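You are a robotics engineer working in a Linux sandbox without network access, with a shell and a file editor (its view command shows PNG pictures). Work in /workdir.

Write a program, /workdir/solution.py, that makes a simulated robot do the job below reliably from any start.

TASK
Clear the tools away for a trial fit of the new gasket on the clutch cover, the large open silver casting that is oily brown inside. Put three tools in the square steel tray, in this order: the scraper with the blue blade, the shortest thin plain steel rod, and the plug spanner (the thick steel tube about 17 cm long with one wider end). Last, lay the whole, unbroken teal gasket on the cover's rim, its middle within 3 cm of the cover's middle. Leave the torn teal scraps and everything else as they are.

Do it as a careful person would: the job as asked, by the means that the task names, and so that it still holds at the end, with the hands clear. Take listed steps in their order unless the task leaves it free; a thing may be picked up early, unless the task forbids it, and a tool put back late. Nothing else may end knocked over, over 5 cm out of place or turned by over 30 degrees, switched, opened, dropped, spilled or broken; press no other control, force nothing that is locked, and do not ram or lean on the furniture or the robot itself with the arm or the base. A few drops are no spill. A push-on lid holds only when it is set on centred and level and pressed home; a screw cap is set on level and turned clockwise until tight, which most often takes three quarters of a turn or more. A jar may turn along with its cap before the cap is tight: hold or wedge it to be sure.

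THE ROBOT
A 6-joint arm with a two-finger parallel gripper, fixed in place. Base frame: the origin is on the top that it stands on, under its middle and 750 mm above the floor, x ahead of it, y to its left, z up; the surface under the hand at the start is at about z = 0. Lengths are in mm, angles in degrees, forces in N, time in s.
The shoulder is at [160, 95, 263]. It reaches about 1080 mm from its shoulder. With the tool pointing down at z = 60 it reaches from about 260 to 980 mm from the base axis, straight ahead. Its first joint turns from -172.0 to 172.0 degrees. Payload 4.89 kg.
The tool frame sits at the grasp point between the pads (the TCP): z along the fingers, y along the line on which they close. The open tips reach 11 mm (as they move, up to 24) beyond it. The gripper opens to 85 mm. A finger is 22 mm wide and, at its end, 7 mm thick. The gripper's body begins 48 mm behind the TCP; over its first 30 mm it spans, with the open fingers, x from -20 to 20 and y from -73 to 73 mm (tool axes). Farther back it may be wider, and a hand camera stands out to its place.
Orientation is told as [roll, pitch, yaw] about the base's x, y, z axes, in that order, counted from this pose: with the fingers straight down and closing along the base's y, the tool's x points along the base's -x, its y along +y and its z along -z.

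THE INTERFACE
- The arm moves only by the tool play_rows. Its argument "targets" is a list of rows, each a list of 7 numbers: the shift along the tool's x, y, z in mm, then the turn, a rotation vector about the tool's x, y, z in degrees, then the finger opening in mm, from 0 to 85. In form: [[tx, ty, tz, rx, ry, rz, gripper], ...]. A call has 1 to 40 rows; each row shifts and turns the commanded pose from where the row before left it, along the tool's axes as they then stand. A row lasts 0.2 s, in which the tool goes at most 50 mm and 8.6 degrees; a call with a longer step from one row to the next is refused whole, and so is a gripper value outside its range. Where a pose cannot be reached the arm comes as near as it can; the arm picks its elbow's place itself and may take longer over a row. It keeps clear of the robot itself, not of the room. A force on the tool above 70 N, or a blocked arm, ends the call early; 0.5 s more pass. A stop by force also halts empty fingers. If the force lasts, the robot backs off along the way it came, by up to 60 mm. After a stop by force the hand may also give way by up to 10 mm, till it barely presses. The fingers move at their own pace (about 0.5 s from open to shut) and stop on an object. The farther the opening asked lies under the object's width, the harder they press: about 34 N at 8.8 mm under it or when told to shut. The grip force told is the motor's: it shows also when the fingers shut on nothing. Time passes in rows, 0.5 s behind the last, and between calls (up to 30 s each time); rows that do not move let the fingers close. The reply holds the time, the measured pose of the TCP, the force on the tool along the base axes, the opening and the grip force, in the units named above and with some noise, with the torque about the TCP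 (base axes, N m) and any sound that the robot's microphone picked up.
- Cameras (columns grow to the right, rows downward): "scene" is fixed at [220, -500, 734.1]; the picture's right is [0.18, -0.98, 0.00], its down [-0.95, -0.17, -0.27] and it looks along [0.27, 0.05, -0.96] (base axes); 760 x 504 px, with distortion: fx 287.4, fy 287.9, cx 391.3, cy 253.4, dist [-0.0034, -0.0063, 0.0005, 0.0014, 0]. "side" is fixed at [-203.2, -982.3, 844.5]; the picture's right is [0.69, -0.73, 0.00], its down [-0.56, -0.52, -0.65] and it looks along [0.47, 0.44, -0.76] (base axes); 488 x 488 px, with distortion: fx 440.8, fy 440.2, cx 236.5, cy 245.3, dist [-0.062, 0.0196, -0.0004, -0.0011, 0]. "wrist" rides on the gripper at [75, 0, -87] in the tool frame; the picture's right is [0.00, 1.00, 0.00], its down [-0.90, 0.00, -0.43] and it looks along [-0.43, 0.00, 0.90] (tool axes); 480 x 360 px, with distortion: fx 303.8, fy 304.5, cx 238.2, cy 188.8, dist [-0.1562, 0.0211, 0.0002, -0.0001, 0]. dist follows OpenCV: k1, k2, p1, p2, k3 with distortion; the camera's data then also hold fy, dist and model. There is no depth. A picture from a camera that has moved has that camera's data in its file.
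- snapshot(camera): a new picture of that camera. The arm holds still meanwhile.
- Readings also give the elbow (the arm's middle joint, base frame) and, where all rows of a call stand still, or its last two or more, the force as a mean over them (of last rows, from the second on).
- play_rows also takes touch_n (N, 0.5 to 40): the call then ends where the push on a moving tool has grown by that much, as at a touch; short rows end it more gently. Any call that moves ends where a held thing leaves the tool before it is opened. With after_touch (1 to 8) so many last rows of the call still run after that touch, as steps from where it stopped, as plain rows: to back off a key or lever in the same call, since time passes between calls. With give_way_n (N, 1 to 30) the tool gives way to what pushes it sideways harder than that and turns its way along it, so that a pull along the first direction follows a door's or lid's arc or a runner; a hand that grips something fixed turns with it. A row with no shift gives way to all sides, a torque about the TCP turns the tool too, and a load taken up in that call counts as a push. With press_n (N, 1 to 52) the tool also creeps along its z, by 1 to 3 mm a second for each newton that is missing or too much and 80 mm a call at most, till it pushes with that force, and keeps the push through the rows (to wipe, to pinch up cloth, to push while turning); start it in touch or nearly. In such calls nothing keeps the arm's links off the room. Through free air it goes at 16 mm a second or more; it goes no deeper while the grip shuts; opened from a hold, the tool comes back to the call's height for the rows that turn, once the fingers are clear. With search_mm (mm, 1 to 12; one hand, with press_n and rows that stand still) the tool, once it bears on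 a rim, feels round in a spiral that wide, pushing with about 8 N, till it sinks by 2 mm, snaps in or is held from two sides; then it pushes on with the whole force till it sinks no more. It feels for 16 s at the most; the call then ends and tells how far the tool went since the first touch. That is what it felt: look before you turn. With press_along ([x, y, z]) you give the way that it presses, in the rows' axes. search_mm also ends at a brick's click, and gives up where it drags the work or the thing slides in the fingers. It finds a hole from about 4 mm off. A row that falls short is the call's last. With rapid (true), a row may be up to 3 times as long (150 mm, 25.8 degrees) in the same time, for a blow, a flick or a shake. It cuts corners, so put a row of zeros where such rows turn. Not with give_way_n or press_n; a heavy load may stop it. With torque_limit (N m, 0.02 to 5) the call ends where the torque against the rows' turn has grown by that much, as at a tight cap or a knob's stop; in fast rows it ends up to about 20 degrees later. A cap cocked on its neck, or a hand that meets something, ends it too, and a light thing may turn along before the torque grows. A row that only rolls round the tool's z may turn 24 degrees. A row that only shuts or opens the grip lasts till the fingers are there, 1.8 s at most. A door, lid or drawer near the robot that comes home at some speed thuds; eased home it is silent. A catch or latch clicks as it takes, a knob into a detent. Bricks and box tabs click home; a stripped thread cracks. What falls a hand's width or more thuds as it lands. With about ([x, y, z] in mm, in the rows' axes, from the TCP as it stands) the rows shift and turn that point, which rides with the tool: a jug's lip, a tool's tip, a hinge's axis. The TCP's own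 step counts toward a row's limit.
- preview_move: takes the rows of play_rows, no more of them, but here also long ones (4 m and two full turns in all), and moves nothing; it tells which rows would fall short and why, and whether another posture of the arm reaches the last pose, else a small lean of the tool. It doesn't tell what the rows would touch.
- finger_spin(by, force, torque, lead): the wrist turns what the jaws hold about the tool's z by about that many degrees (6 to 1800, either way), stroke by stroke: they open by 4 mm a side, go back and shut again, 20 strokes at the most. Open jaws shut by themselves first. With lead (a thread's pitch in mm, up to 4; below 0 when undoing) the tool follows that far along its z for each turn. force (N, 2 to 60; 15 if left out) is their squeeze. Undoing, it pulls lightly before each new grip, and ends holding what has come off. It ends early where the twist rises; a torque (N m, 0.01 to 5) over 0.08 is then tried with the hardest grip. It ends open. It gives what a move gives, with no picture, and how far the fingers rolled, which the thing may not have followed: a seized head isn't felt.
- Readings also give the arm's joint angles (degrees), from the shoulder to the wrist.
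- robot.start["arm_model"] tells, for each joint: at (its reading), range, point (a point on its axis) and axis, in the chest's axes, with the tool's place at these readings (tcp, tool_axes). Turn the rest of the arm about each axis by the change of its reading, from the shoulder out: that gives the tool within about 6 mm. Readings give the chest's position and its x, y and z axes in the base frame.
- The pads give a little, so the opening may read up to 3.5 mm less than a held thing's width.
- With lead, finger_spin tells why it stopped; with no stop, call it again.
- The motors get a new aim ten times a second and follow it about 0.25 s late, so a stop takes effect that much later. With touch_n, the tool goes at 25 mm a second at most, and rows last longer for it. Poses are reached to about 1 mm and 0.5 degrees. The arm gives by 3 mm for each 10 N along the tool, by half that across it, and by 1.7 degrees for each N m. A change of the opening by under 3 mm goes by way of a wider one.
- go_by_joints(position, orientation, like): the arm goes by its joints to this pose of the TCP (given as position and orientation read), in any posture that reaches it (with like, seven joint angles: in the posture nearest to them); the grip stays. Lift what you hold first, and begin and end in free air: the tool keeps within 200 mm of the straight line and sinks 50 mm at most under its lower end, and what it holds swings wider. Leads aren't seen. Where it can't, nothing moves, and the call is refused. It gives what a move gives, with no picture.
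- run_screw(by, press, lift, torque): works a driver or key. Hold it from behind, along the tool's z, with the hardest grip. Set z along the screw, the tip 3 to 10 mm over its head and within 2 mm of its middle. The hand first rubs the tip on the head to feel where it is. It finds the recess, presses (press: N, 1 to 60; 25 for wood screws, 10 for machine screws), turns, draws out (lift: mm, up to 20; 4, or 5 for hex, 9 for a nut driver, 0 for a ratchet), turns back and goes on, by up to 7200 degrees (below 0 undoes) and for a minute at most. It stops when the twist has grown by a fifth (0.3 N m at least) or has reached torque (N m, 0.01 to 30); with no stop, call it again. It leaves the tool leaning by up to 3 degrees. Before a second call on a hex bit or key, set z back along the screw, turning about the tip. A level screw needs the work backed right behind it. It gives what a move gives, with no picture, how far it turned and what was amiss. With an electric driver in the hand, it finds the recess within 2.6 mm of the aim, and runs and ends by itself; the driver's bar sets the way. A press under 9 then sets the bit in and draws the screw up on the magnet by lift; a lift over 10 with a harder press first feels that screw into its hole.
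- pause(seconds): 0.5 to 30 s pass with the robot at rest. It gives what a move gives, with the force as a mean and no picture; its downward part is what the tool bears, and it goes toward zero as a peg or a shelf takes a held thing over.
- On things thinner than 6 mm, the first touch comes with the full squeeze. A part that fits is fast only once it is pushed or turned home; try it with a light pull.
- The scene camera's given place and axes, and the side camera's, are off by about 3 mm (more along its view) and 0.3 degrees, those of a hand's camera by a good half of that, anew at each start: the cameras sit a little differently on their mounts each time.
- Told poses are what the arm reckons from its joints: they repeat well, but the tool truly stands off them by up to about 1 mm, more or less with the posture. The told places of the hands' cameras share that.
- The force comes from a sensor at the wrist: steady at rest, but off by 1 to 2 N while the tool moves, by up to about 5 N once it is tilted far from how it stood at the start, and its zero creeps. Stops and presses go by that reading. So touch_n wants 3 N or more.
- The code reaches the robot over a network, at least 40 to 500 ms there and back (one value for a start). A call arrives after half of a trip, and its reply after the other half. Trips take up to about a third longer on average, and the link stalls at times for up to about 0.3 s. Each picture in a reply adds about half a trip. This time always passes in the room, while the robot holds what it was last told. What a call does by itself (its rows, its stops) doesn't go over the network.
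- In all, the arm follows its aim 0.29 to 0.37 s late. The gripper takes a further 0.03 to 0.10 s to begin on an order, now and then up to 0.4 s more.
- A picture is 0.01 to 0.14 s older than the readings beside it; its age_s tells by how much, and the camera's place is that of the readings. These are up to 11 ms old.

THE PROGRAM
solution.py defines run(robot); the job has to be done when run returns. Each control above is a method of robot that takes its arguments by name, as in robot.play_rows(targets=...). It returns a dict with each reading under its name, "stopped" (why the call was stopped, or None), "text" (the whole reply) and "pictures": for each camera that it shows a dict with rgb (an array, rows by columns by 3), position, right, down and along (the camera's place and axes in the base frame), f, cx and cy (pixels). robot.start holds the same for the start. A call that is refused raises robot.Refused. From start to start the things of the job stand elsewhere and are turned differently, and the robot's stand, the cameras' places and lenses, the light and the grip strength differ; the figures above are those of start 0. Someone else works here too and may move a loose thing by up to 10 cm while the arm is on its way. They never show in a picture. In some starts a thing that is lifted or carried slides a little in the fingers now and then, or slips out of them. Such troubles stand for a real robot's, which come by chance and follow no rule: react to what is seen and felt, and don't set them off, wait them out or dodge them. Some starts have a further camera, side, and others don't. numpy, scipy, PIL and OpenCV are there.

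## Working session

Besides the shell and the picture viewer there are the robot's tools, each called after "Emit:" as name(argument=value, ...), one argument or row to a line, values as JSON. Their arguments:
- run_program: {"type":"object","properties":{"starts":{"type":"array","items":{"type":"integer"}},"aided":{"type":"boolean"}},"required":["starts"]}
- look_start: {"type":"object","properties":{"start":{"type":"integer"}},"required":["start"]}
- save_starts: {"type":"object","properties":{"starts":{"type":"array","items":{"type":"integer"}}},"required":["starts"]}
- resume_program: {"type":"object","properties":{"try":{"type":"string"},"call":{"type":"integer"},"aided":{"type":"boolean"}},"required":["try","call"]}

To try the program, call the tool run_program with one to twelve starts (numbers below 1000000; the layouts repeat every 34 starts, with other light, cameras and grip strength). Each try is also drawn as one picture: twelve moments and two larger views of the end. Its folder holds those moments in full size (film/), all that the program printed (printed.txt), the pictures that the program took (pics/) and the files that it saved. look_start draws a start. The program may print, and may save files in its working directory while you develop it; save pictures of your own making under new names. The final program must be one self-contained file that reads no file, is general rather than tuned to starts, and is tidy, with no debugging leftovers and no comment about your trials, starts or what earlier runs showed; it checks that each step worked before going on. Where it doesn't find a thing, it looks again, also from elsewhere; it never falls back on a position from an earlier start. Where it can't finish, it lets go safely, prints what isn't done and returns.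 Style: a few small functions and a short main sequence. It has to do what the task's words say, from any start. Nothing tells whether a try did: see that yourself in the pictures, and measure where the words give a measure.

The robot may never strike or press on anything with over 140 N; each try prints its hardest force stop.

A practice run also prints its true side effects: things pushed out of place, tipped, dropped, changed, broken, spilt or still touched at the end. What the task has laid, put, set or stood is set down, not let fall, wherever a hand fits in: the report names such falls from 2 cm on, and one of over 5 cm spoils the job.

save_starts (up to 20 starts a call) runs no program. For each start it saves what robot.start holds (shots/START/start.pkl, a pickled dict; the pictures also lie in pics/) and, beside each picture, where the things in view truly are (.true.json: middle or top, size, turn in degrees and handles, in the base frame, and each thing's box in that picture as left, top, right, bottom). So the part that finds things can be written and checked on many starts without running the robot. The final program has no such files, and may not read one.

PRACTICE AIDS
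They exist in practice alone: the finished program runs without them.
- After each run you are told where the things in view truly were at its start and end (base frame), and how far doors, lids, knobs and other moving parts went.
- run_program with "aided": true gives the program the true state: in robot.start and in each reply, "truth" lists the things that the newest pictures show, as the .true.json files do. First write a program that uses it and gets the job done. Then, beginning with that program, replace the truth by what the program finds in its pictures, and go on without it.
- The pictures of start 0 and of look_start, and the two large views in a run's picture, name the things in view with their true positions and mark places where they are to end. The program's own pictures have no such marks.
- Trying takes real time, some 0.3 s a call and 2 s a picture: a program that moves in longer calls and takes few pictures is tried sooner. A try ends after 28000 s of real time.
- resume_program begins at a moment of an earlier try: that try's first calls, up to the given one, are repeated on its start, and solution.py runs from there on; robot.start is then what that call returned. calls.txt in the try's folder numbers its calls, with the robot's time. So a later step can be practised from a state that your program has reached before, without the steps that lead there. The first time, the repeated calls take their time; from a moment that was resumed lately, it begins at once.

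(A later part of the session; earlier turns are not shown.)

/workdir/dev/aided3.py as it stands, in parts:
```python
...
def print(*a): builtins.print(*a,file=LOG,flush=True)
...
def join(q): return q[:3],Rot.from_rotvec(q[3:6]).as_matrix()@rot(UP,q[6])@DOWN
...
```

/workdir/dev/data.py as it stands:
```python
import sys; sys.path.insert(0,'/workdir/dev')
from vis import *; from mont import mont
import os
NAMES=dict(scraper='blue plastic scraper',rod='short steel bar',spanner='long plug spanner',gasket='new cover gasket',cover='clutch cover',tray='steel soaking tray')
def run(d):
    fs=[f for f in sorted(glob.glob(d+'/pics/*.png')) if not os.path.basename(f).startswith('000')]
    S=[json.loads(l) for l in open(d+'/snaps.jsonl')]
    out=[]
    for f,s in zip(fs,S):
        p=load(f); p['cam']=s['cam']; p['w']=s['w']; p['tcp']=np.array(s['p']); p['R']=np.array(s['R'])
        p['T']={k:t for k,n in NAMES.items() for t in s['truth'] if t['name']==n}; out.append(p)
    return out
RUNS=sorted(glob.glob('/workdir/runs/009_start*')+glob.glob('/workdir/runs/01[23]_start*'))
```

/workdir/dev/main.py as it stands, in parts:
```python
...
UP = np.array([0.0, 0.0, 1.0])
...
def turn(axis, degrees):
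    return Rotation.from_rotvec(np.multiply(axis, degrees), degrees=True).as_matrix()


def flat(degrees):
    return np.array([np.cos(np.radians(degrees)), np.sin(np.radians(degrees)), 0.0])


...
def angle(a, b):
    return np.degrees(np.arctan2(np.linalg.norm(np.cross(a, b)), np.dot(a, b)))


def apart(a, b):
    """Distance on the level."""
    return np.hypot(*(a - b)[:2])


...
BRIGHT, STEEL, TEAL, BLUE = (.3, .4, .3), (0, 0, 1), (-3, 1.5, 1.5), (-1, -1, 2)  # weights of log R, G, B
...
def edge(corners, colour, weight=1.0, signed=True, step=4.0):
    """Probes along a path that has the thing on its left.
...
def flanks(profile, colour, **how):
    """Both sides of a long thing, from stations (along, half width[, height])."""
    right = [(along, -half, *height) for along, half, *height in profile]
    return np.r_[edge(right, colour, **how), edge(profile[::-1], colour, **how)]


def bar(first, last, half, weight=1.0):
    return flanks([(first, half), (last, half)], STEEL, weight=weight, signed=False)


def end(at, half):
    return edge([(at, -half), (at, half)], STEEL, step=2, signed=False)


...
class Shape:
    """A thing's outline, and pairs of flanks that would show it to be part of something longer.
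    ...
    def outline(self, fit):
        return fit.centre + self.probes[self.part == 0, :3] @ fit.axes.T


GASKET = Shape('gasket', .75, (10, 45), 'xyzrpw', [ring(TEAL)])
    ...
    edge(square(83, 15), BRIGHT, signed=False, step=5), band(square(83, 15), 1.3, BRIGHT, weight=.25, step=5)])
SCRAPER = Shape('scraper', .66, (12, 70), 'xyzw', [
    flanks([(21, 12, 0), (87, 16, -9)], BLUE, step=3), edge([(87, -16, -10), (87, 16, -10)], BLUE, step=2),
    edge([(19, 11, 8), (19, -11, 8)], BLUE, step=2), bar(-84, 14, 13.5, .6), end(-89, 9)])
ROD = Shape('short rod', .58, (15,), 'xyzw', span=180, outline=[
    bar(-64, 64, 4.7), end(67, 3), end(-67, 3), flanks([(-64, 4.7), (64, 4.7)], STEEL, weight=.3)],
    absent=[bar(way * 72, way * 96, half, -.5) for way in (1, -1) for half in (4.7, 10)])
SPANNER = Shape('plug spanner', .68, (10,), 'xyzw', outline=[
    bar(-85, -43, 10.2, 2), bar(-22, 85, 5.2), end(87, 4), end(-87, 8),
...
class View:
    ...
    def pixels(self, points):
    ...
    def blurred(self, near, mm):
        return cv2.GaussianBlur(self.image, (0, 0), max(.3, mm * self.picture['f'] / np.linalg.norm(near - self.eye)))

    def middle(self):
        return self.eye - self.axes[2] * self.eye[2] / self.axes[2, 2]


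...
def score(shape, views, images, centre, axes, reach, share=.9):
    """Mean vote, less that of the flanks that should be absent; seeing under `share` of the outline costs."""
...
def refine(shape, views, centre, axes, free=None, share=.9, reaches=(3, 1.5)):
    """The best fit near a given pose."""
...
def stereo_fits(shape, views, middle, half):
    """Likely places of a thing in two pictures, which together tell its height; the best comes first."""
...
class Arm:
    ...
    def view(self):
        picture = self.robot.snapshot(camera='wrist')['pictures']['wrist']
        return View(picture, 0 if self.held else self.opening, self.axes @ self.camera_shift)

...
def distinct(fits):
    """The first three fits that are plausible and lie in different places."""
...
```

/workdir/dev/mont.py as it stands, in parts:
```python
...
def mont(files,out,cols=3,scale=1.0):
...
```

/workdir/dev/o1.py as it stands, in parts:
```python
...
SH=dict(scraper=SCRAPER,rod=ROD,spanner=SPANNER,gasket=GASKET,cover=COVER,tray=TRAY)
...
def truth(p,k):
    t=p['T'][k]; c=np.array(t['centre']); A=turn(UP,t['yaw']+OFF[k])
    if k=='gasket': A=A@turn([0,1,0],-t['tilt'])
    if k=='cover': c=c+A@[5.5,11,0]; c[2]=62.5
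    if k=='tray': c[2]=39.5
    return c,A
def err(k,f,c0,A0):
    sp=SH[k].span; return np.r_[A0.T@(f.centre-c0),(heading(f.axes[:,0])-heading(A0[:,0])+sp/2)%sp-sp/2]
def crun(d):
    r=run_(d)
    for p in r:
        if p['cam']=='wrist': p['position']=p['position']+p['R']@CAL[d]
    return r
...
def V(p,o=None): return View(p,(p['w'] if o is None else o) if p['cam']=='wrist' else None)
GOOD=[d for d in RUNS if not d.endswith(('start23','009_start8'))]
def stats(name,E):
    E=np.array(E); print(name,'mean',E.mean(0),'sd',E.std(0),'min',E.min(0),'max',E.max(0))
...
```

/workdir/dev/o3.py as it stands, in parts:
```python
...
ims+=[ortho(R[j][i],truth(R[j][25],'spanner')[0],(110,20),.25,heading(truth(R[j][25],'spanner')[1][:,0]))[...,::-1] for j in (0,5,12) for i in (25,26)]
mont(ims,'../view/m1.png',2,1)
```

View /workdir/view/m1.png

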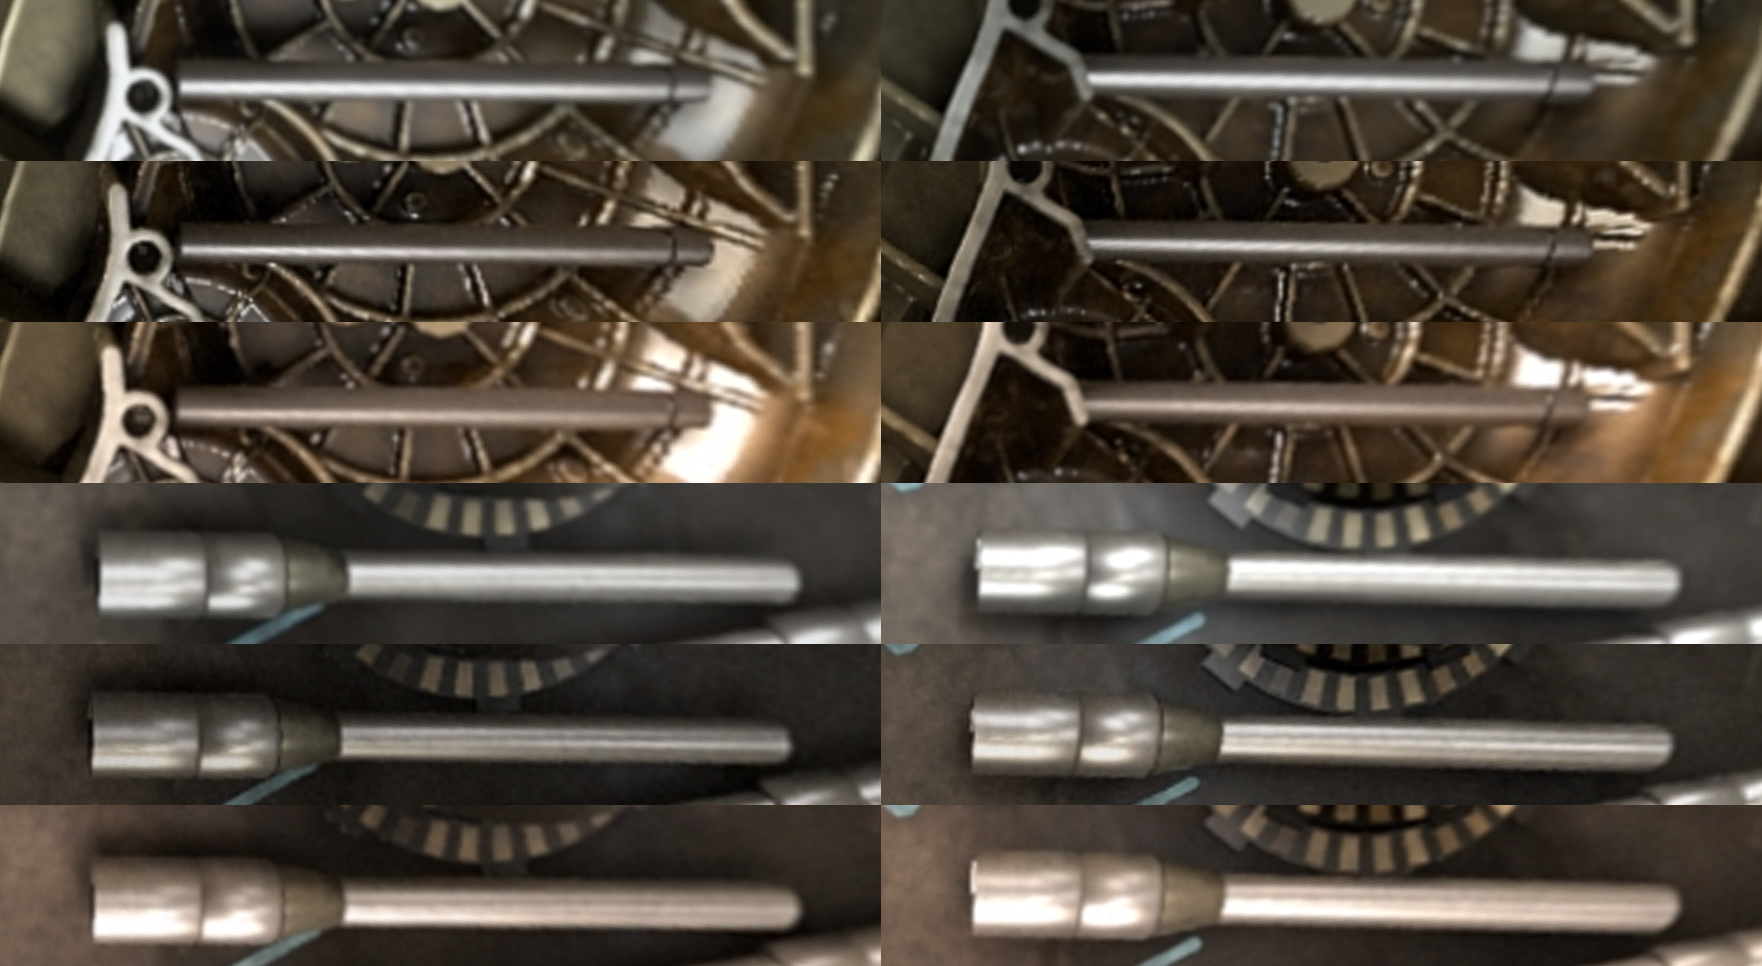

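```bash
cd /workdir/dev; python3 - <<'E'
s=open('main.py').read()
s=s.replace('''    flanks([(21, 12, 0), (87, 16, -9)], BLUE, step=3), edge([(87, -16, -10), (87, 16, -10)], BLUE, step=2),
    edge([(19, 11, 8), (19, -11, 8)], BLUE, step=2), bar(-84, 14, 13.5, .6), end(-89, 9)])''',
'''    flanks([(24, 13, 0), (60, 16, -5), (88, 16.5, -9)], BLUE, step=3), edge([(89, -16, -9), (89, 16, -9)], BLUE, step=2),
    edge([(14, 9, 8), (14, -9, 8)], BLUE, step=2), bar(-84, 10, 13, .6), end(-88, 9)])''')
open('main.py','w').write(s)
E
cat > o4.py <<'E'
from o1 import *
GR=dict(scraper=-52,rod=-12,spanner=-58)
def one(d):
    r=crun(d); out={}
    for k,idx in dict(scraper=(5,6),rod=(15,16),spanner=(25,26)).items():
        c0,A0=truth(r[idx[0]],k); vs=[V(r[i]) for i in idx]
        f=stereo_fits(SH[k],vs,c0+[10,-10,0],50)[0]
        out[k]=[f.score,*err(k,f,c0,A0)]
        g=refine(SH[k],vs,f.centre,f.axes,'xyzpw')
        out[k+' p']=[g.score,*err(k,g,c0,A0),np.degrees(np.arcsin(g.axes[2,0])),(g.centre+GR[k]*g.axes[:,0]-c0)[2]]
    for k,idx in dict(scraper=(5,6),rod=(15,16),spanner=(25,26),tray=(13,),cover=(35,36),gasket=(37,38)).items():
        c0,A0=truth(r[idx[0]],k); vs=[V(r[i]) for i in idx]; f=refine(SH[k],vs,c0,A0)
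        for i in dict(scraper=(7,),rod=(17,),spanner=(27,),tray=(11,21,31),cover=(44,) if '009' not in d else (),gasket=(39,))[k]:
            v=V(r[i],0 if k in('tray','cover') else None); im=[v.blurred(f.centre,1.5)]
            rng=np.random.default_rng(0)
            F=[score(SH[k],[v],im,f.centre+flat(rng.uniform(0,360))*rng.uniform(12,100),f.axes@turn(UP,rng.uniform(-15,15)),3,.25) for _ in range(100)]
            out['hover '+k+str(i)]=[score(SH[k],[v],im,f.centre,f.axes,3,.25),np.percentile(F,95),max(F)]
    return out
if __name__=='__main__':
    O=Pool(2).map(one,GOOD)
    for k in O[-1]: stats(k,[o[k] for o in O if k in o])
E
time python3 o4.py
```

```text
scraper mean [ 0.9  -2.8  -0.5   3.94 -0.03] sd [0.02 2.59 0.65 2.02 0.2 ] min [ 0.87 -6.13 -2.32  0.9  -0.44] max [0.93 1.36 0.36 7.5  0.34]
scraper p mean [ 0.91 -2.12 -0.55  3.39 -0.03 -0.22  3.59] sd [0.02 2.41 0.74 2.18 0.38 0.46 2.14] min [ 0.87 -5.69 -2.37  0.44 -0.67 -0.89  0.84] max [0.94 0.75 0.43 8.25 0.73 1.17 9.06]
rod mean [ 0.73  1.58 -0.05  1.14 -0.46] sd [0.02 1.51 0.73 0.96 0.66] min [ 0.7  -2.19 -1.47 -0.58 -2.25] max [0.79 4.76 1.27 2.73 0.15]
rod p mean [ 0.74  2.44 -0.    1.38 -0.46  1.33  1.1 ] sd [0.02 1.19 0.7  0.8  0.67 1.17 0.89] min [ 0.7  -1.04 -1.21  0.15 -2.24 -2.42 -0.27] max [0.79 4.68 1.36 3.44 0.15 3.56 3.95]
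spanner mean [ 0.8   0.63 -1.89  1.07  0.63] sd [0.03 1.31 0.79 1.17 0.22] min [ 0.72 -1.16 -3.45 -1.18  0.18] max [ 0.85  3.74 -0.89  3.69  1.16]
spanner p mean [ 0.8   0.12 -1.87  1.36  0.64  0.36  0.99] sd [0.03 1.7  0.87 1.1  0.24 0.57 1.31] min [ 0.75 -2.28 -3.68 -0.48  0.26 -0.35 -2.17] max [ 0.85  5.5  -0.49  3.3   1.09  1.75  3.34]
hover scraper7 mean [0.91 0.29 0.57] sd [0.02 0.02 0.03] min [0.86 0.24 0.53] max [0.94 0.32 0.63]
hover rod17 mean [0.6  0.15 0.31] sd [0.07 0.03 0.04] min [0.47 0.07 0.25] max [0.81 0.2  0.42]
hover spanner27 mean [0.64 0.07 0.4 ] sd [0.02 0.03 0.08] min [0.58 0.03 0.22] max [0.68 0.12 0.58]
hover tray11 mean [0.6  0.2  0.32] sd [0.03 0.03 0.04] min [0.53 0.14 0.23] max [0.65 0.26 0.37]
hover tray21 mean [0.56 0.19 0.29] sd [0.04 0.02 0.03] min [0.5  0.15 0.23] max [0.65 0.26 0.35]
hover tray31 mean [0.44 0.18 0.31] sd [0.16 0.03 0.06] min [0.17 0.12 0.22] max [0.65 0.24 0.43]
hover cover44 mean [0.67 0.17 0.35] sd [0.06 0.01 0.05] min [0.54 0.16 0.27] max [0.77 0.19 0.44]
hover gasket39 mean [0.89 0.16 0.44] sd [0.11 0.02 0.03] min [0.49 0.11 0.38] max [0.98 0.19 0.48]
real	0m25.075s
user	0m46.729s
sys	0m1.069s
```

```bash
cd /workdir/dev; cat > o5.py <<'E'
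from o1 import *
def scr(w,z,wt,zb=0):
    return Shape('scraper', .66, (12, 70), 'xyzw', [
    flanks([(24, 13, 0+zb), (60, 16, -5+zb), (88, 16.5, -9)], BLUE, step=3), edge([(89, -16, -9), (89, 16, -9)], BLUE, step=2),
    edge([(14, 9, 8), (14, -9, 8)], BLUE, step=2), flanks([(-84,w,z),(10,w,z)],STEEL,weight=wt,signed=False), edge([(-88,-9,4),(-88,9,4)],STEEL,step=2,signed=False)])
VAR={'a':scr(13,0,.6),'b':scr(12,4,.6),'c':scr(12,4,.6,2),'d':scr(11.5,6,.6,2),'e':scr(14,0,.3,2),'rod':ROD,'spanner':SPANNER}
def one(d):
    r=crun(d); out={}
    for n,sh in VAR.items():
        k=n if n in SH else 'scraper'; idx=dict(scraper=(5,6),rod=(15,16),spanner=(25,26))[k]
        c0,A0=truth(r[idx[0]],k); vs=[V(r[i]) for i in idx]
        f=stereo_fits(sh,vs,c0+[10,-10,0],50)[0]
        out[n]=[f.score,*err(k,f,c0,A0)]
        g=refine(sh,vs,f.centre,f.axes,reaches=(.8,))
        out[n+' fine']=[g.score,*err(k,g,c0,A0)]
    return out
if __name__=='__main__':
    O=Pool(2).map(one,GOOD)
    for k in O[-1]: stats(k,[o[k] for o in O if k in o])
E
time python3 o5.py
```

```text
a mean [ 0.91 -1.87 -0.31  3.33 -0.07] sd [0.02 2.32 0.69 1.81 0.27] min [ 0.87 -5.72 -1.71  1.1  -0.57] max [0.93 0.8  0.95 7.34 0.33]
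a fine mean [ 0.86 -2.29 -0.1   3.57 -0.24] sd [0.02 1.97 0.97 1.94 0.52] min [ 0.81 -5.57 -2.14  1.25 -0.99] max [0.9  0.11 1.3  7.19 0.63]
b mean [ 0.94 -0.53 -0.54  1.53 -0.11] sd [0.01 1.65 0.62 1.49 0.29] min [ 0.9  -5.43 -1.97 -0.86 -1.  ] max [0.95 1.3  0.51 5.24 0.36]
b fine mean [ 0.88 -1.28 -0.51  2.59 -0.14] sd [0.01 1.38 0.65 1.52 0.29] min [ 0.83 -5.22 -1.83 -1.09 -0.88] max [0.9  1.   1.19 5.64 0.26]
c mean [ 0.93 -0.94 -0.48  1.99 -0.1 ] sd [0.01 1.85 0.57 1.25 0.28] min [ 0.89 -5.4  -1.75  0.01 -0.97] max [0.95 1.07 0.66 4.95 0.47]
c fine mean [ 0.88 -1.64 -0.5   2.85 -0.09] sd [0.02 1.34 0.56 1.06 0.25] min [ 0.83 -5.22 -1.64  1.58 -0.72] max [0.91 0.57 0.34 5.18 0.43]
d mean [ 0.94 -0.91 -0.67  1.27 -0.09] sd [0.02 1.99 0.6  1.74 0.17] min [ 0.89 -5.15 -2.   -1.05 -0.38] max [0.96 1.32 0.33 4.82 0.24]
d fine mean [ 0.88 -1.59 -0.49  2.23 -0.12] sd [0.02 1.59 0.6  1.59 0.33] min [ 0.83 -5.1  -1.76 -0.74 -0.82] max [0.92 0.9  0.43 5.82 0.42]
e mean [ 0.91 -3.13 -0.57  3.74 -0.11] sd [0.03 2.85 0.71 2.42 0.34] min [ 0.88 -7.21 -2.41 -0.22 -0.99] max [0.95 1.2  1.11 7.19 0.52]
e fine mean [ 0.87 -3.17 -0.6   3.93  0.  ] sd [0.04 2.34 0.72 2.21 0.53] min [ 0.81 -6.52 -2.28  0.8  -1.35] max [0.93 0.82 1.2  7.1  1.07]
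rod mean [ 0.73  1.58 -0.05  1.14 -0.46] sd [0.02 1.51 0.73 0.96 0.66] min [ 0.7  -2.19 -1.47 -0.58 -2.25] max [0.79 4.76 1.27 2.73 0.15]
rod fine mean [ 0.69  1.24  0.14  1.33 -0.59] sd [0.03 1.16 0.65 0.79 0.64] min [ 0.59 -2.13 -0.95 -0.3  -2.21] max [0.76 3.39 1.32 2.75 0.56]
spanner mean [ 0.8   0.63 -1.89  1.07  0.63] sd [0.03 1.31 0.79 1.17 0.22] min [ 0.72 -1.16 -3.45 -1.18  0.18] max [ 0.85  3.74 -0.89  3.69  1.16]
spanner fine mean [ 0.76  0.36 -2.03  1.02  0.25] sd [0.03 1.41 0.85 1.29 0.3 ] min [ 0.67 -1.54 -3.83 -1.35 -0.32] max [ 0.83  3.82 -0.96  3.84  0.88]
real	0m38.198s
user	1m10.836s
sys	0m1.930s
```

```bash
cd /workdir/dev; python3 - <<'E'
s=open('main.py').read()
a=s.index("SCRAPER = Shape"); b=s.index("ROD = Shape")
s=s[:a]+'''SCRAPER = Shape('scraper', .7, (12, 70), 'xyzpw', [
    flanks([(24, 13, 2), (60, 16, -3), (88, 16.5, -7)], BLUE, step=3), edge([(89, -16, -7), (89, 16, -7)], BLUE, step=2),
    edge([(14, 9, 10), (14, -9, 10)], BLUE, step=2), flanks([(-84, 12, 6), (10, 12, 6)], STEEL, weight=.6, signed=False),
    end(-88, 9)])
'''+s[b:]
s=s.replace("(15,), 'xyzw'","(15,), 'xyzpw'").replace("(10,), 'xyzw'","(10,), 'xyzpw'")
open('main.py','w').write(s)
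E
cat > o6.py <<'E'
from o1 import *
def hold(views,p,R,c,A,free):
    # droop hypotheses about the pinch line
    pivot=p+R[:,2]*12; out=[]
    for d in (0,10,20,30):
        T=turn(R[:,0],d*S)
        out.append(refine(GASKET,views,pivot+T@(p+R@c-pivot),T@R@A,free,share=.1))
    return out
S=1
def one(d):
    r=crun(d); out=[]
    if d.endswith('start23'): return []
    f=refine(GASKET,[V(r[37]),V(r[38])],*truth(r[37],'gasket'))
    c,A=r[41]['R'].T@(f.centre-r[41]['tcp']),r[41]['R'].T@f.axes
    for i in (42,43) if '009' in d else (42,44):
        p=r[i]; row=[]
        for vs in ([V(p,0)],)+(([V(p,0),V(r[i+1])],[V(r[i+1])]) if '009' not in d else ()):
            fs=hold(vs,p['tcp'],p['R'],c,A,'xyzrpw'); b=max(fs,key=lambda f:f.score)
            row.append('s0 %.2f t0 %4.1f best %.2f %4.1f dz %3.0f'%(fs[0].score,angle(fs[0].axes[:,2],p['R']@A[:,2]),b.score,angle(b.axes[:,2],p['R']@A[:,2]),(p['R'].T@(b.centre-p['tcp'])-c)[2]))
        t=r[i+('009' not in d)]['T']['gasket']
        out.append(d[-11:]+' %d true dz %3.0f | '%(i,(p['R'].T@(t['centre']-p['tcp'])-c)[2])+' | '.join(row))
    return out
if __name__=='__main__':
    for o in Pool(2).map(one,RUNS):
        for l in o: print(l)
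E
time python3 o6.py
```

```text
009_start10 42 true dz   1 | s0 0.91 t0 12.6 best 0.91 12.6 dz   9
009_start10 43 true dz   1 | s0 0.87 t0  1.8 best 0.87  1.8 dz   3
009_start11 42 true dz  -0 | s0 0.87 t0  1.6 best 0.88  7.9 dz  20
009_start11 43 true dz   6 | s0 0.88 t0  2.0 best 0.88  9.2 dz  17
009_start12 42 true dz   1 | s0 0.92 t0  3.6 best 0.92  3.6 dz   7
009_start12 43 true dz   1 | s0 0.88 t0  1.0 best 0.88  1.0 dz   5
009_start13 42 true dz  -0 | s0 0.93 t0  1.4 best 0.93  1.4 dz   5
009_start13 43 true dz  -1 | s0 0.92 t0  6.5 best 0.93  9.3 dz  21
009_start14 42 true dz   1 | s0 0.98 t0  4.1 best 0.98  4.1 dz   4
009_start14 43 true dz   1 | s0 0.95 t0  1.5 best 0.96 19.1 dz  35
009_start16 42 true dz  -1 | s0 0.88 t0  0.9 best 0.88  0.9 dz   4
009_start16 43 true dz  -1 | s0 0.85 t0  1.1 best 0.85  1.1 dz   4
/009_start2 42 true dz   0 | s0 0.93 t0  1.6 best 0.93  1.6 dz  11
/009_start2 43 true dz   4 | s0 0.88 t0  0.9 best 0.89 19.9 dz  38
/009_start6 42 true dz   0 | s0 0.88 t0  1.7 best 0.88  1.7 dz   3
/009_start6 43 true dz   0 | s0 0.87 t0  1.8 best 0.87  1.8 dz   0
/009_start7 42 true dz   0 | s0 0.88 t0  2.4 best 0.91  7.5 dz  22
/009_start7 43 true dz  -1 | s0 0.85 t0  1.7 best 0.85  1.7 dz   1
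/009_start8 42 true dz  35 | s0 0.90 t0  1.4 best 0.90  1.4 dz   3
/009_start8 43 true dz  43 | s0 0.80 t0  0.6 best 0.81 11.8 dz  17
/009_start9 42 true dz   1 | s0 0.94 t0  3.8 best 0.94  3.8 dz  -0
/009_start9 43 true dz   1 | s0 0.85 t0  1.1 best 0.85  1.1 dz   2
012_start15 42 true dz   0 | s0 0.92 t0  1.6 best 0.92  1.6 dz   5 | s0 0.73 t0  1.4 best 0.73  1.4 dz  -1 | s0 0.72 t0  1.8 best 0.72  1.8 dz   1
012_start15 44 true dz   0 | s0 0.93 t0  2.0 best 0.93  2.0 dz   4 | s0 0.71 t0  0.9 best 0.71  0.9 dz   3 | s0 0.71 t0  0.8 best 0.71  0.8 dz   3
013_start17 42 true dz   1 | s0 0.88 t0  2.0 best 0.88  2.0 dz   4 | s0 0.33 t0  5.6 best 0.33  5.6 dz   6 | s0 0.28 t0  1.0 best 0.28  1.0 dz   1
013_start17 44 true dz   3 | s0 0.86 t0  0.9 best 0.89  8.9 dz  23 | s0 0.73 t0  2.4 best 0.73  2.4 dz   4 | s0 0.71 t0  2.3 best 0.71  2.3 dz   5
013_start18 42 true dz  -0 | s0 0.86 t0  1.5 best 0.86  1.5 dz   4 | s0 0.45 t0  2.2 best 0.45  2.2 dz   6 | s0 0.44 t0  3.1 best 0.44  3.1 dz  -2
013_start18 44 true dz  -0 | s0 0.82 t0  2.4 best 0.82  2.4 dz   1 | s0 0.43 t0  2.1 best 0.43  2.1 dz   5 | s0 0.40 t0  1.5 best 0.40  1.5 dz   1
013_start19 42 true dz   0 | s0 0.93 t0  2.1 best 0.93  2.1 dz   5 | s0 0.34 t0  3.8 best 0.35  9.8 dz  24 | s0 0.27 t0  2.7 best 0.29  8.1 dz  16
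013_start19 44 true dz  -1 | s0 0.84 t0  1.5 best 0.84  1.5 dz   2 | s0 0.73 t0  0.5 best 0.73  0.5 dz  -0 | s0 0.72 t0  0.6 best 0.72  0.6 dz   0
013_start20 42 true dz   8 | s0 0.85 t0  1.6 best 0.91  7.5 dz  18 | s0 0.42 t0  2.4 best 0.42  2.4 dz   6 | s0 0.38 t0  2.2 best 0.42  3.9 dz  20
013_start20 44 true dz   8 | s0 0.93 t0  2.0 best 0.93  2.0 dz   7 | s0 0.73 t0  3.3 best 0.73  3.3 dz   9 | s0 0.67 t0  2.9 best 0.67  2.9 dz   4
013_start21 42 true dz   1 | s0 0.87 t0  1.0 best 0.87  1.0 dz   3 | s0 0.78 t0  0.6 best 0.78  0.6 dz  -3 | s0 0.78 t0  0.6 best 0.78  0.6 dz  -1
013_start21 44 true dz   1 | s0 0.87 t0  3.3 best 0.87  3.3 dz   1 | s0 0.39 t0  0.8 best 0.39  8.8 dz  14 | s0 0.34 t0  1.1 best 0.35  8.9 dz  15
013_start22 42 true dz   2 | s0 0.86 t0  1.6 best 0.90  9.2 dz  28 | s0 0.76 t0  1.4 best 0.76  1.4 dz   9 | s0 0.73 t0  1.9 best 0.73  1.9 dz   3
013_start22 44 true dz   2 | s0 0.88 t0  2.3 best 0.89 20.0 dz  46 | s0 0.78 t0  1.9 best 0.78  1.9 dz   4 | s0 0.77 t0  1.3 best 0.77  1.3 dz   0
013_start24 42 true dz  -0 | s0 0.90 t0  0.9 best 0.91  7.4 dz  22 | s0 0.83 t0  0.2 best 0.83  0.2 dz  -4 | s0 0.84 t0  1.2 best 0.84  1.2 dz   1
013_start24 44 true dz  -0 | s0 0.87 t0  1.6 best 0.90  8.7 dz  29 | s0 0.67 t0  0.4 best 0.67  0.4 dz   1 | s0 0.68 t0  1.1 best 0.68  1.1 dz  -4
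013_start25 42 true dz  -0 | s0 0.93 t0  1.6 best 0.93  1.6 dz   4 | s0 0.75 t0  1.6 best 0.75  1.6 dz  -2 | s0 0.75 t0  1.2 best 0.75  1.2 dz  -4
013_start25 44 true dz  -1 | s0 0.93 t0  1.5 best 0.93  1.5 dz   6 | s0 0.68 t0  1.6 best 0.68  1.6 dz  -2 | s0 0.69 t0  0.5 best 0.69  0.5 dz  -9
013_start26 42 true dz   1 | s0 0.94 t0  2.0 best 0.94  2.0 dz   9 | s0 0.48 t0  1.9 best 0.48  1.9 dz   1 | s0 0.44 t0  1.3 best 0.44  1.3 dz  -1
013_start26 44 true dz   2 | s0 0.79 t0  2.1 best 0.89 19.0 dz  37 | s0 0.42 t0  1.6 best 0.42  1.6 dz  -0 | s0 0.40 t0  2.4 best 0.40  2.4 dz  -1
013_start27 42 true dz  -1 | s0 0.94 t0  1.6 best 0.94  1.6 dz   1 | s0 0.70 t0  0.6 best 0.70  0.6 dz  -2 | s0 0.70 t0  0.9 best 0.70  0.9 dz  -3
013_start27 44 true dz  -1 | s0 0.91 t0  2.8 best 0.92  9.7 dz  21 | s0 0.67 t0  0.7 best 0.67  0.7 dz   0 | s0 0.66 t0  0.9 best 0.66  0.9 dz  -2
013_start28 42 true dz  -1 | s0 0.88 t0  6.4 best 0.88  6.4 dz   2 | s0 0.30 t0  3.6 best 0.30  3.6 dz  -3 | s0 0.25 t0  4.6 best 0.25 22.7 dz  30
013_start28 44 true dz  -1 | s0 0.87 t0  0.9 best 0.87  0.9 dz   5 | s0 0.78 t0  1.8 best 0.78  1.8 dz  -1 | s0 0.77 t0  1.2 best 0.77  1.2 dz  -3
013_start29 42 true dz   0 | s0 0.96 t0  3.8 best 0.96  3.8 dz   5 | s0 0.64 t0  0.6 best 0.64  0.6 dz  -1 | s0 0.72 t0  0.2 best 0.72  0.2 dz  -0
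013_start29 44 true dz   0 | s0 0.81 t0  2.2 best 0.94 12.3 dz  21 | s0 0.33 t0  2.2 best 0.33  2.2 dz  -1 | s0 0.31 t0  4.9 best 0.35 20.3 dz  52
real	0m17.264s
user	0m31.612s
sys	0m0.216s
```

```bash
cd /workdir; python3 - <<'E'
import sys; sys.path.insert(0,'dev')
from data import *
ims=[]
for n in (17,18,19,21,26,29):
    r=run(f'runs/013_start{n}')
    for i in (43,45): ims.append(cv2.imread(r[i]['file'])[60:,60:620]); print(n,r[i]['position'],r[i]['tcp'])
mont(ims,'view/m1.png',4,.8)
E
```

```text
17 [  50. -500.  574.] [ 152.3 -594.6  199.3]
17 [  50. -500.  574.] [ 529.  -281.7  199.7]
18 [ 220. -500.  734.] [ 152.3 -594.8  200.8]
18 [ 220. -500.  734.] [ 530.3 -281.9  203.1]
19 [  50. -500.  574.] [ 152.7 -594.8  199.7]
19 [  50. -500.  574.] [ 531.2 -282.6  202.3]
21 [ 400.  -500.   734.1] [ 152.5 -595.   200. ]
21 [ 400.  -500.   734.1] [ 532.2 -283.4  200.4]
26 [ 220. -500.  734.] [ 150.5 -595.1  199.6]
26 [ 220. -500.  734.] [ 531.  -283.3  202.7]
29 [ 400. -500.  734.] [ 152.3 -594.6  200.2]
29 [ 400. -500.  734.] [ 530.2 -281.9  200.1]
```

View /workdir/view/m1.png

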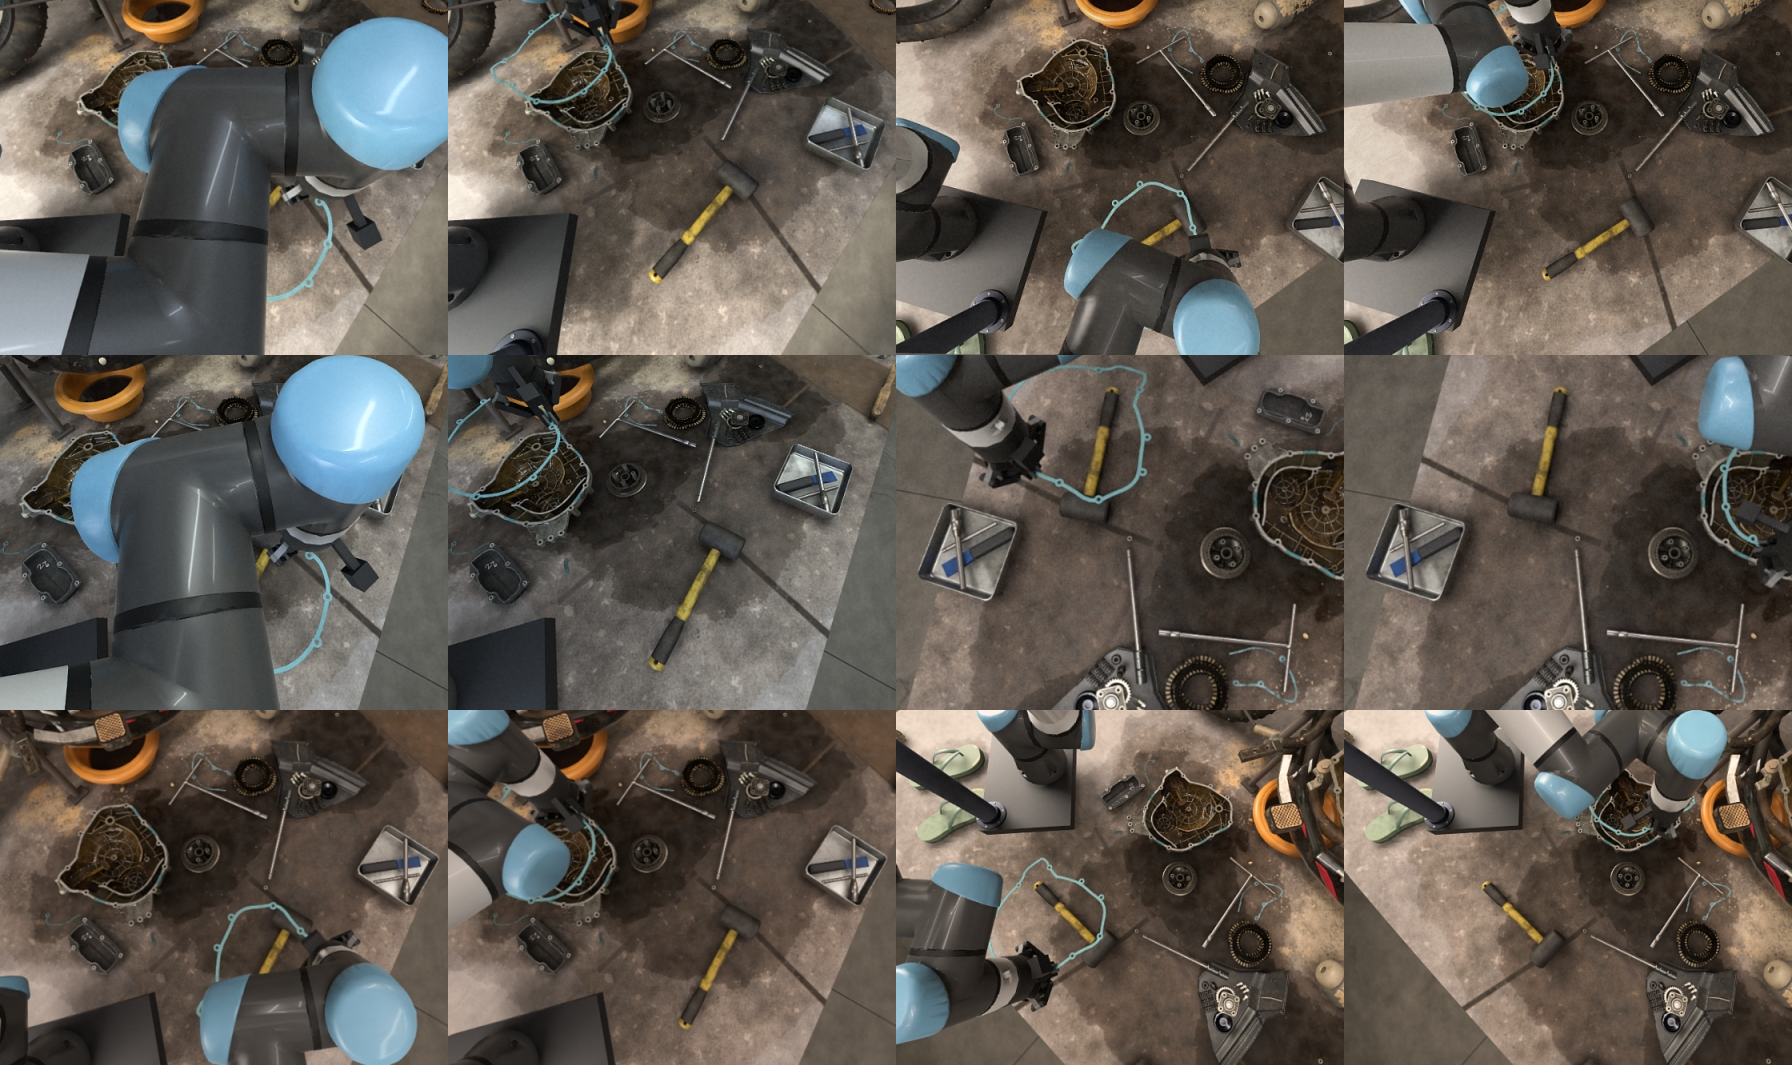

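```bash
cd /workdir/dev; cat > o7.py <<'E'
from o1 import *
SAGS=np.arange(0,61,5)
def sag_scores(view,p,R,c,A):
    pivot=p+R[:,2]*12; im=[view.blurred(pivot,2)]; out=[]
    for d in SAGS:
        T=turn(R[:,0],d); cc=pivot+T@(p+R@c-pivot)
        out.append(max(score(GASKET,[view],im,cc+[x,y,0]@view.axes,T@R@A,4) for x,y in product((-6,-3,0,3,6),repeat=2)))
    return np.array(out)
def one(d):
    r=crun(d); out=[]
    f=refine(GASKET,[V(r[37]),V(r[38])],*truth(r[37],'gasket'))
    c,A=r[41]['R'].T@(f.centre-r[41]['tcp']),r[41]['R'].T@f.axes
    for i in (43,45):
        p=r[i]; row=d[-7:]+' %3d'%p['position'][0]
        for pre in (0,12,22):
            T=turn([1,0,0],-pre); pv=np.array([0,0,12.])
            s=sag_scores(V(p),p['tcp'],p['R'],pv+T@(c-pv),T@A)
            row+=' | level %.2f sag %.2f at %2d'%(s[:2].max(),s[2:].max(),SAGS[2+s[2:].argmax()])
        T=turn(p['R'][:,0],20); row+=' z %.0f'%(T@p['R']@c-p['R']@c)[2]
        out.append(row)
    return out
if __name__=='__main__':
    for o in Pool(2).map(one,RUNS[12:]):
        for l in o: print(l)
E
time python3 o7.py
```

```text
start15 400 | level 0.64 sag 0.23 at 10 | level 0.36 sag 0.52 at 10 | level 0.26 sag 0.52 at 20 z -35
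start15 400 | level 0.76 sag 0.35 at 10 | level 0.31 sag 0.62 at 10 | level 0.23 sag 0.62 at 20 z -36
start17  50 | level 0.26 sag 0.25 at 10 | level 0.24 sag 0.26 at 15 | level 0.22 sag 0.26 at 25 z -35
start17  50 | level 0.53 sag 0.25 at 40 | level 0.15 sag 0.78 at 15 | level 0.17 sag 0.78 at 25 z -36
start18 220 | level 0.39 sag 0.30 at 10 | level 0.30 sag 0.41 at 15 | level 0.35 sag 0.41 at 25 z -35
start18 220 | level 0.38 sag 0.25 at 10 | level 0.30 sag 0.40 at 10 | level 0.16 sag 0.40 at 20 z -36
start19  50 | level 0.25 sag 0.24 at 10 | level 0.25 sag 0.25 at 25 | level 0.19 sag 0.25 at 15 z -34
start19  50 | level 0.79 sag 0.20 at 20 | level 0.26 sag 0.51 at 15 | level 0.16 sag 0.51 at 25 z -36
start20 220 | level 0.40 sag 0.28 at 10 | level 0.10 sag 0.42 at 15 | level 0.07 sag 0.42 at 25 z -34
start20 220 | level 0.64 sag 0.32 at 10 | level 0.27 sag 0.73 at 15 | level 0.16 sag 0.73 at 25 z -36
start21 400 | level 0.75 sag 0.25 at 10 | level 0.37 sag 0.67 at 10 | level 0.32 sag 0.67 at 20 z -35
start21 400 | level 0.28 sag 0.27 at 10 | level 0.27 sag 0.30 at 20 | level 0.28 sag 0.30 at 30 z -36
start22 400 | level 0.65 sag 0.29 at 10 | level 0.39 sag 0.49 at 10 | level 0.28 sag 0.49 at 20 z -34
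start22 400 | level 0.71 sag 0.32 at 10 | level 0.34 sag 0.62 at 10 | level 0.33 sag 0.62 at 20 z -36
start24 400 | level 0.83 sag 0.26 at 10 | level 0.41 sag 0.64 at 10 | level 0.34 sag 0.64 at 20 z -34
start24 400 | level 0.64 sag 0.26 at 10 | level 0.26 sag 0.43 at 10 | level 0.25 sag 0.43 at 20 z -36
start25 400 | level 0.57 sag 0.26 at 10 | level 0.37 sag 0.73 at 10 | level 0.26 sag 0.73 at 20 z -35
start25 400 | level 0.57 sag 0.24 at 10 | level 0.29 sag 0.62 at 10 | level 0.21 sag 0.62 at 20 z -36
start26 220 | level 0.43 sag 0.30 at 10 | level 0.40 sag 0.42 at 15 | level 0.39 sag 0.42 at 25 z -34
start26 220 | level 0.35 sag 0.31 at 10 | level 0.35 sag 0.38 at 20 | level 0.15 sag 0.38 at 30 z -36
start27 400 | level 0.71 sag 0.23 at 10 | level 0.33 sag 0.51 at 10 | level 0.24 sag 0.51 at 20 z -35
start27 400 | level 0.72 sag 0.36 at 10 | level 0.36 sag 0.58 at 10 | level 0.33 sag 0.58 at 20 z -36
start28  50 | level 0.23 sag 0.22 at 10 | level 0.22 sag 0.23 at 10 | level 0.20 sag 0.23 at 20 z -35
start28  50 | level 0.63 sag 0.20 at 10 | level 0.28 sag 0.72 at 10 | level 0.18 sag 0.72 at 20 z -36
start29 400 | level 0.42 sag 0.28 at 10 | level 0.19 sag 0.43 at 10 | level 0.17 sag 0.43 at 20 z -34
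start29 400 | level 0.28 sag 0.22 at 10 | level 0.32 sag 0.30 at 15 | level 0.27 sag 0.32 at 15 z -36
real	0m4.522s
user	0m8.075s
sys	0m0.180s
```

```bash
cd /workdir/dev; cat > o8.py <<'E'
from o1 import *
def draw(p,sh,f,im,col):
    u,v,se=V(p).pixels(sh.outline(f))
    for a,b in zip(u,v): cv2.circle(im,(int(a),int(b)),1,col,-1)
    cv2.putText(im,'%.2f z%d'%(f.score,f.centre[2]),(int(u.mean()),int(v.mean())),0,.5,(0,255,255),1)
def one(d):
    r=crun(d); out=[]
    for idx in ((25,26),(35,36),(13,2),(0,1),(1,2)):
        vs=[V(r[i]) for i in idx]; F=[]
        m=vs[0].middle()
        for dx,dy in product((-80,80),repeat=2): F+=stereo_fits(ROD,vs,m+[dx,dy,12],80)
        c0,_=truth(r[idx[0]],'rod'); F=[f for f in F if apart(f.centre,c0)>30]
        F=distinct(sorted(F,key=lambda f:-f.score)); im=cv2.imread(r[idx[0]]['file'])
        for f in F: draw(r[idx[0]],ROD,f,im,(0,0,255))
        out.append(im)
    return out
if __name__=='__main__':
    O=Pool(2).map(one,GOOD[::6]); mont(sum(O,[]),'../view/m1.png',5,.8)
E
time python3 o8.py
```

```text
real	0m19.171s
user	0m36.536s
sys	0m0.942s
```

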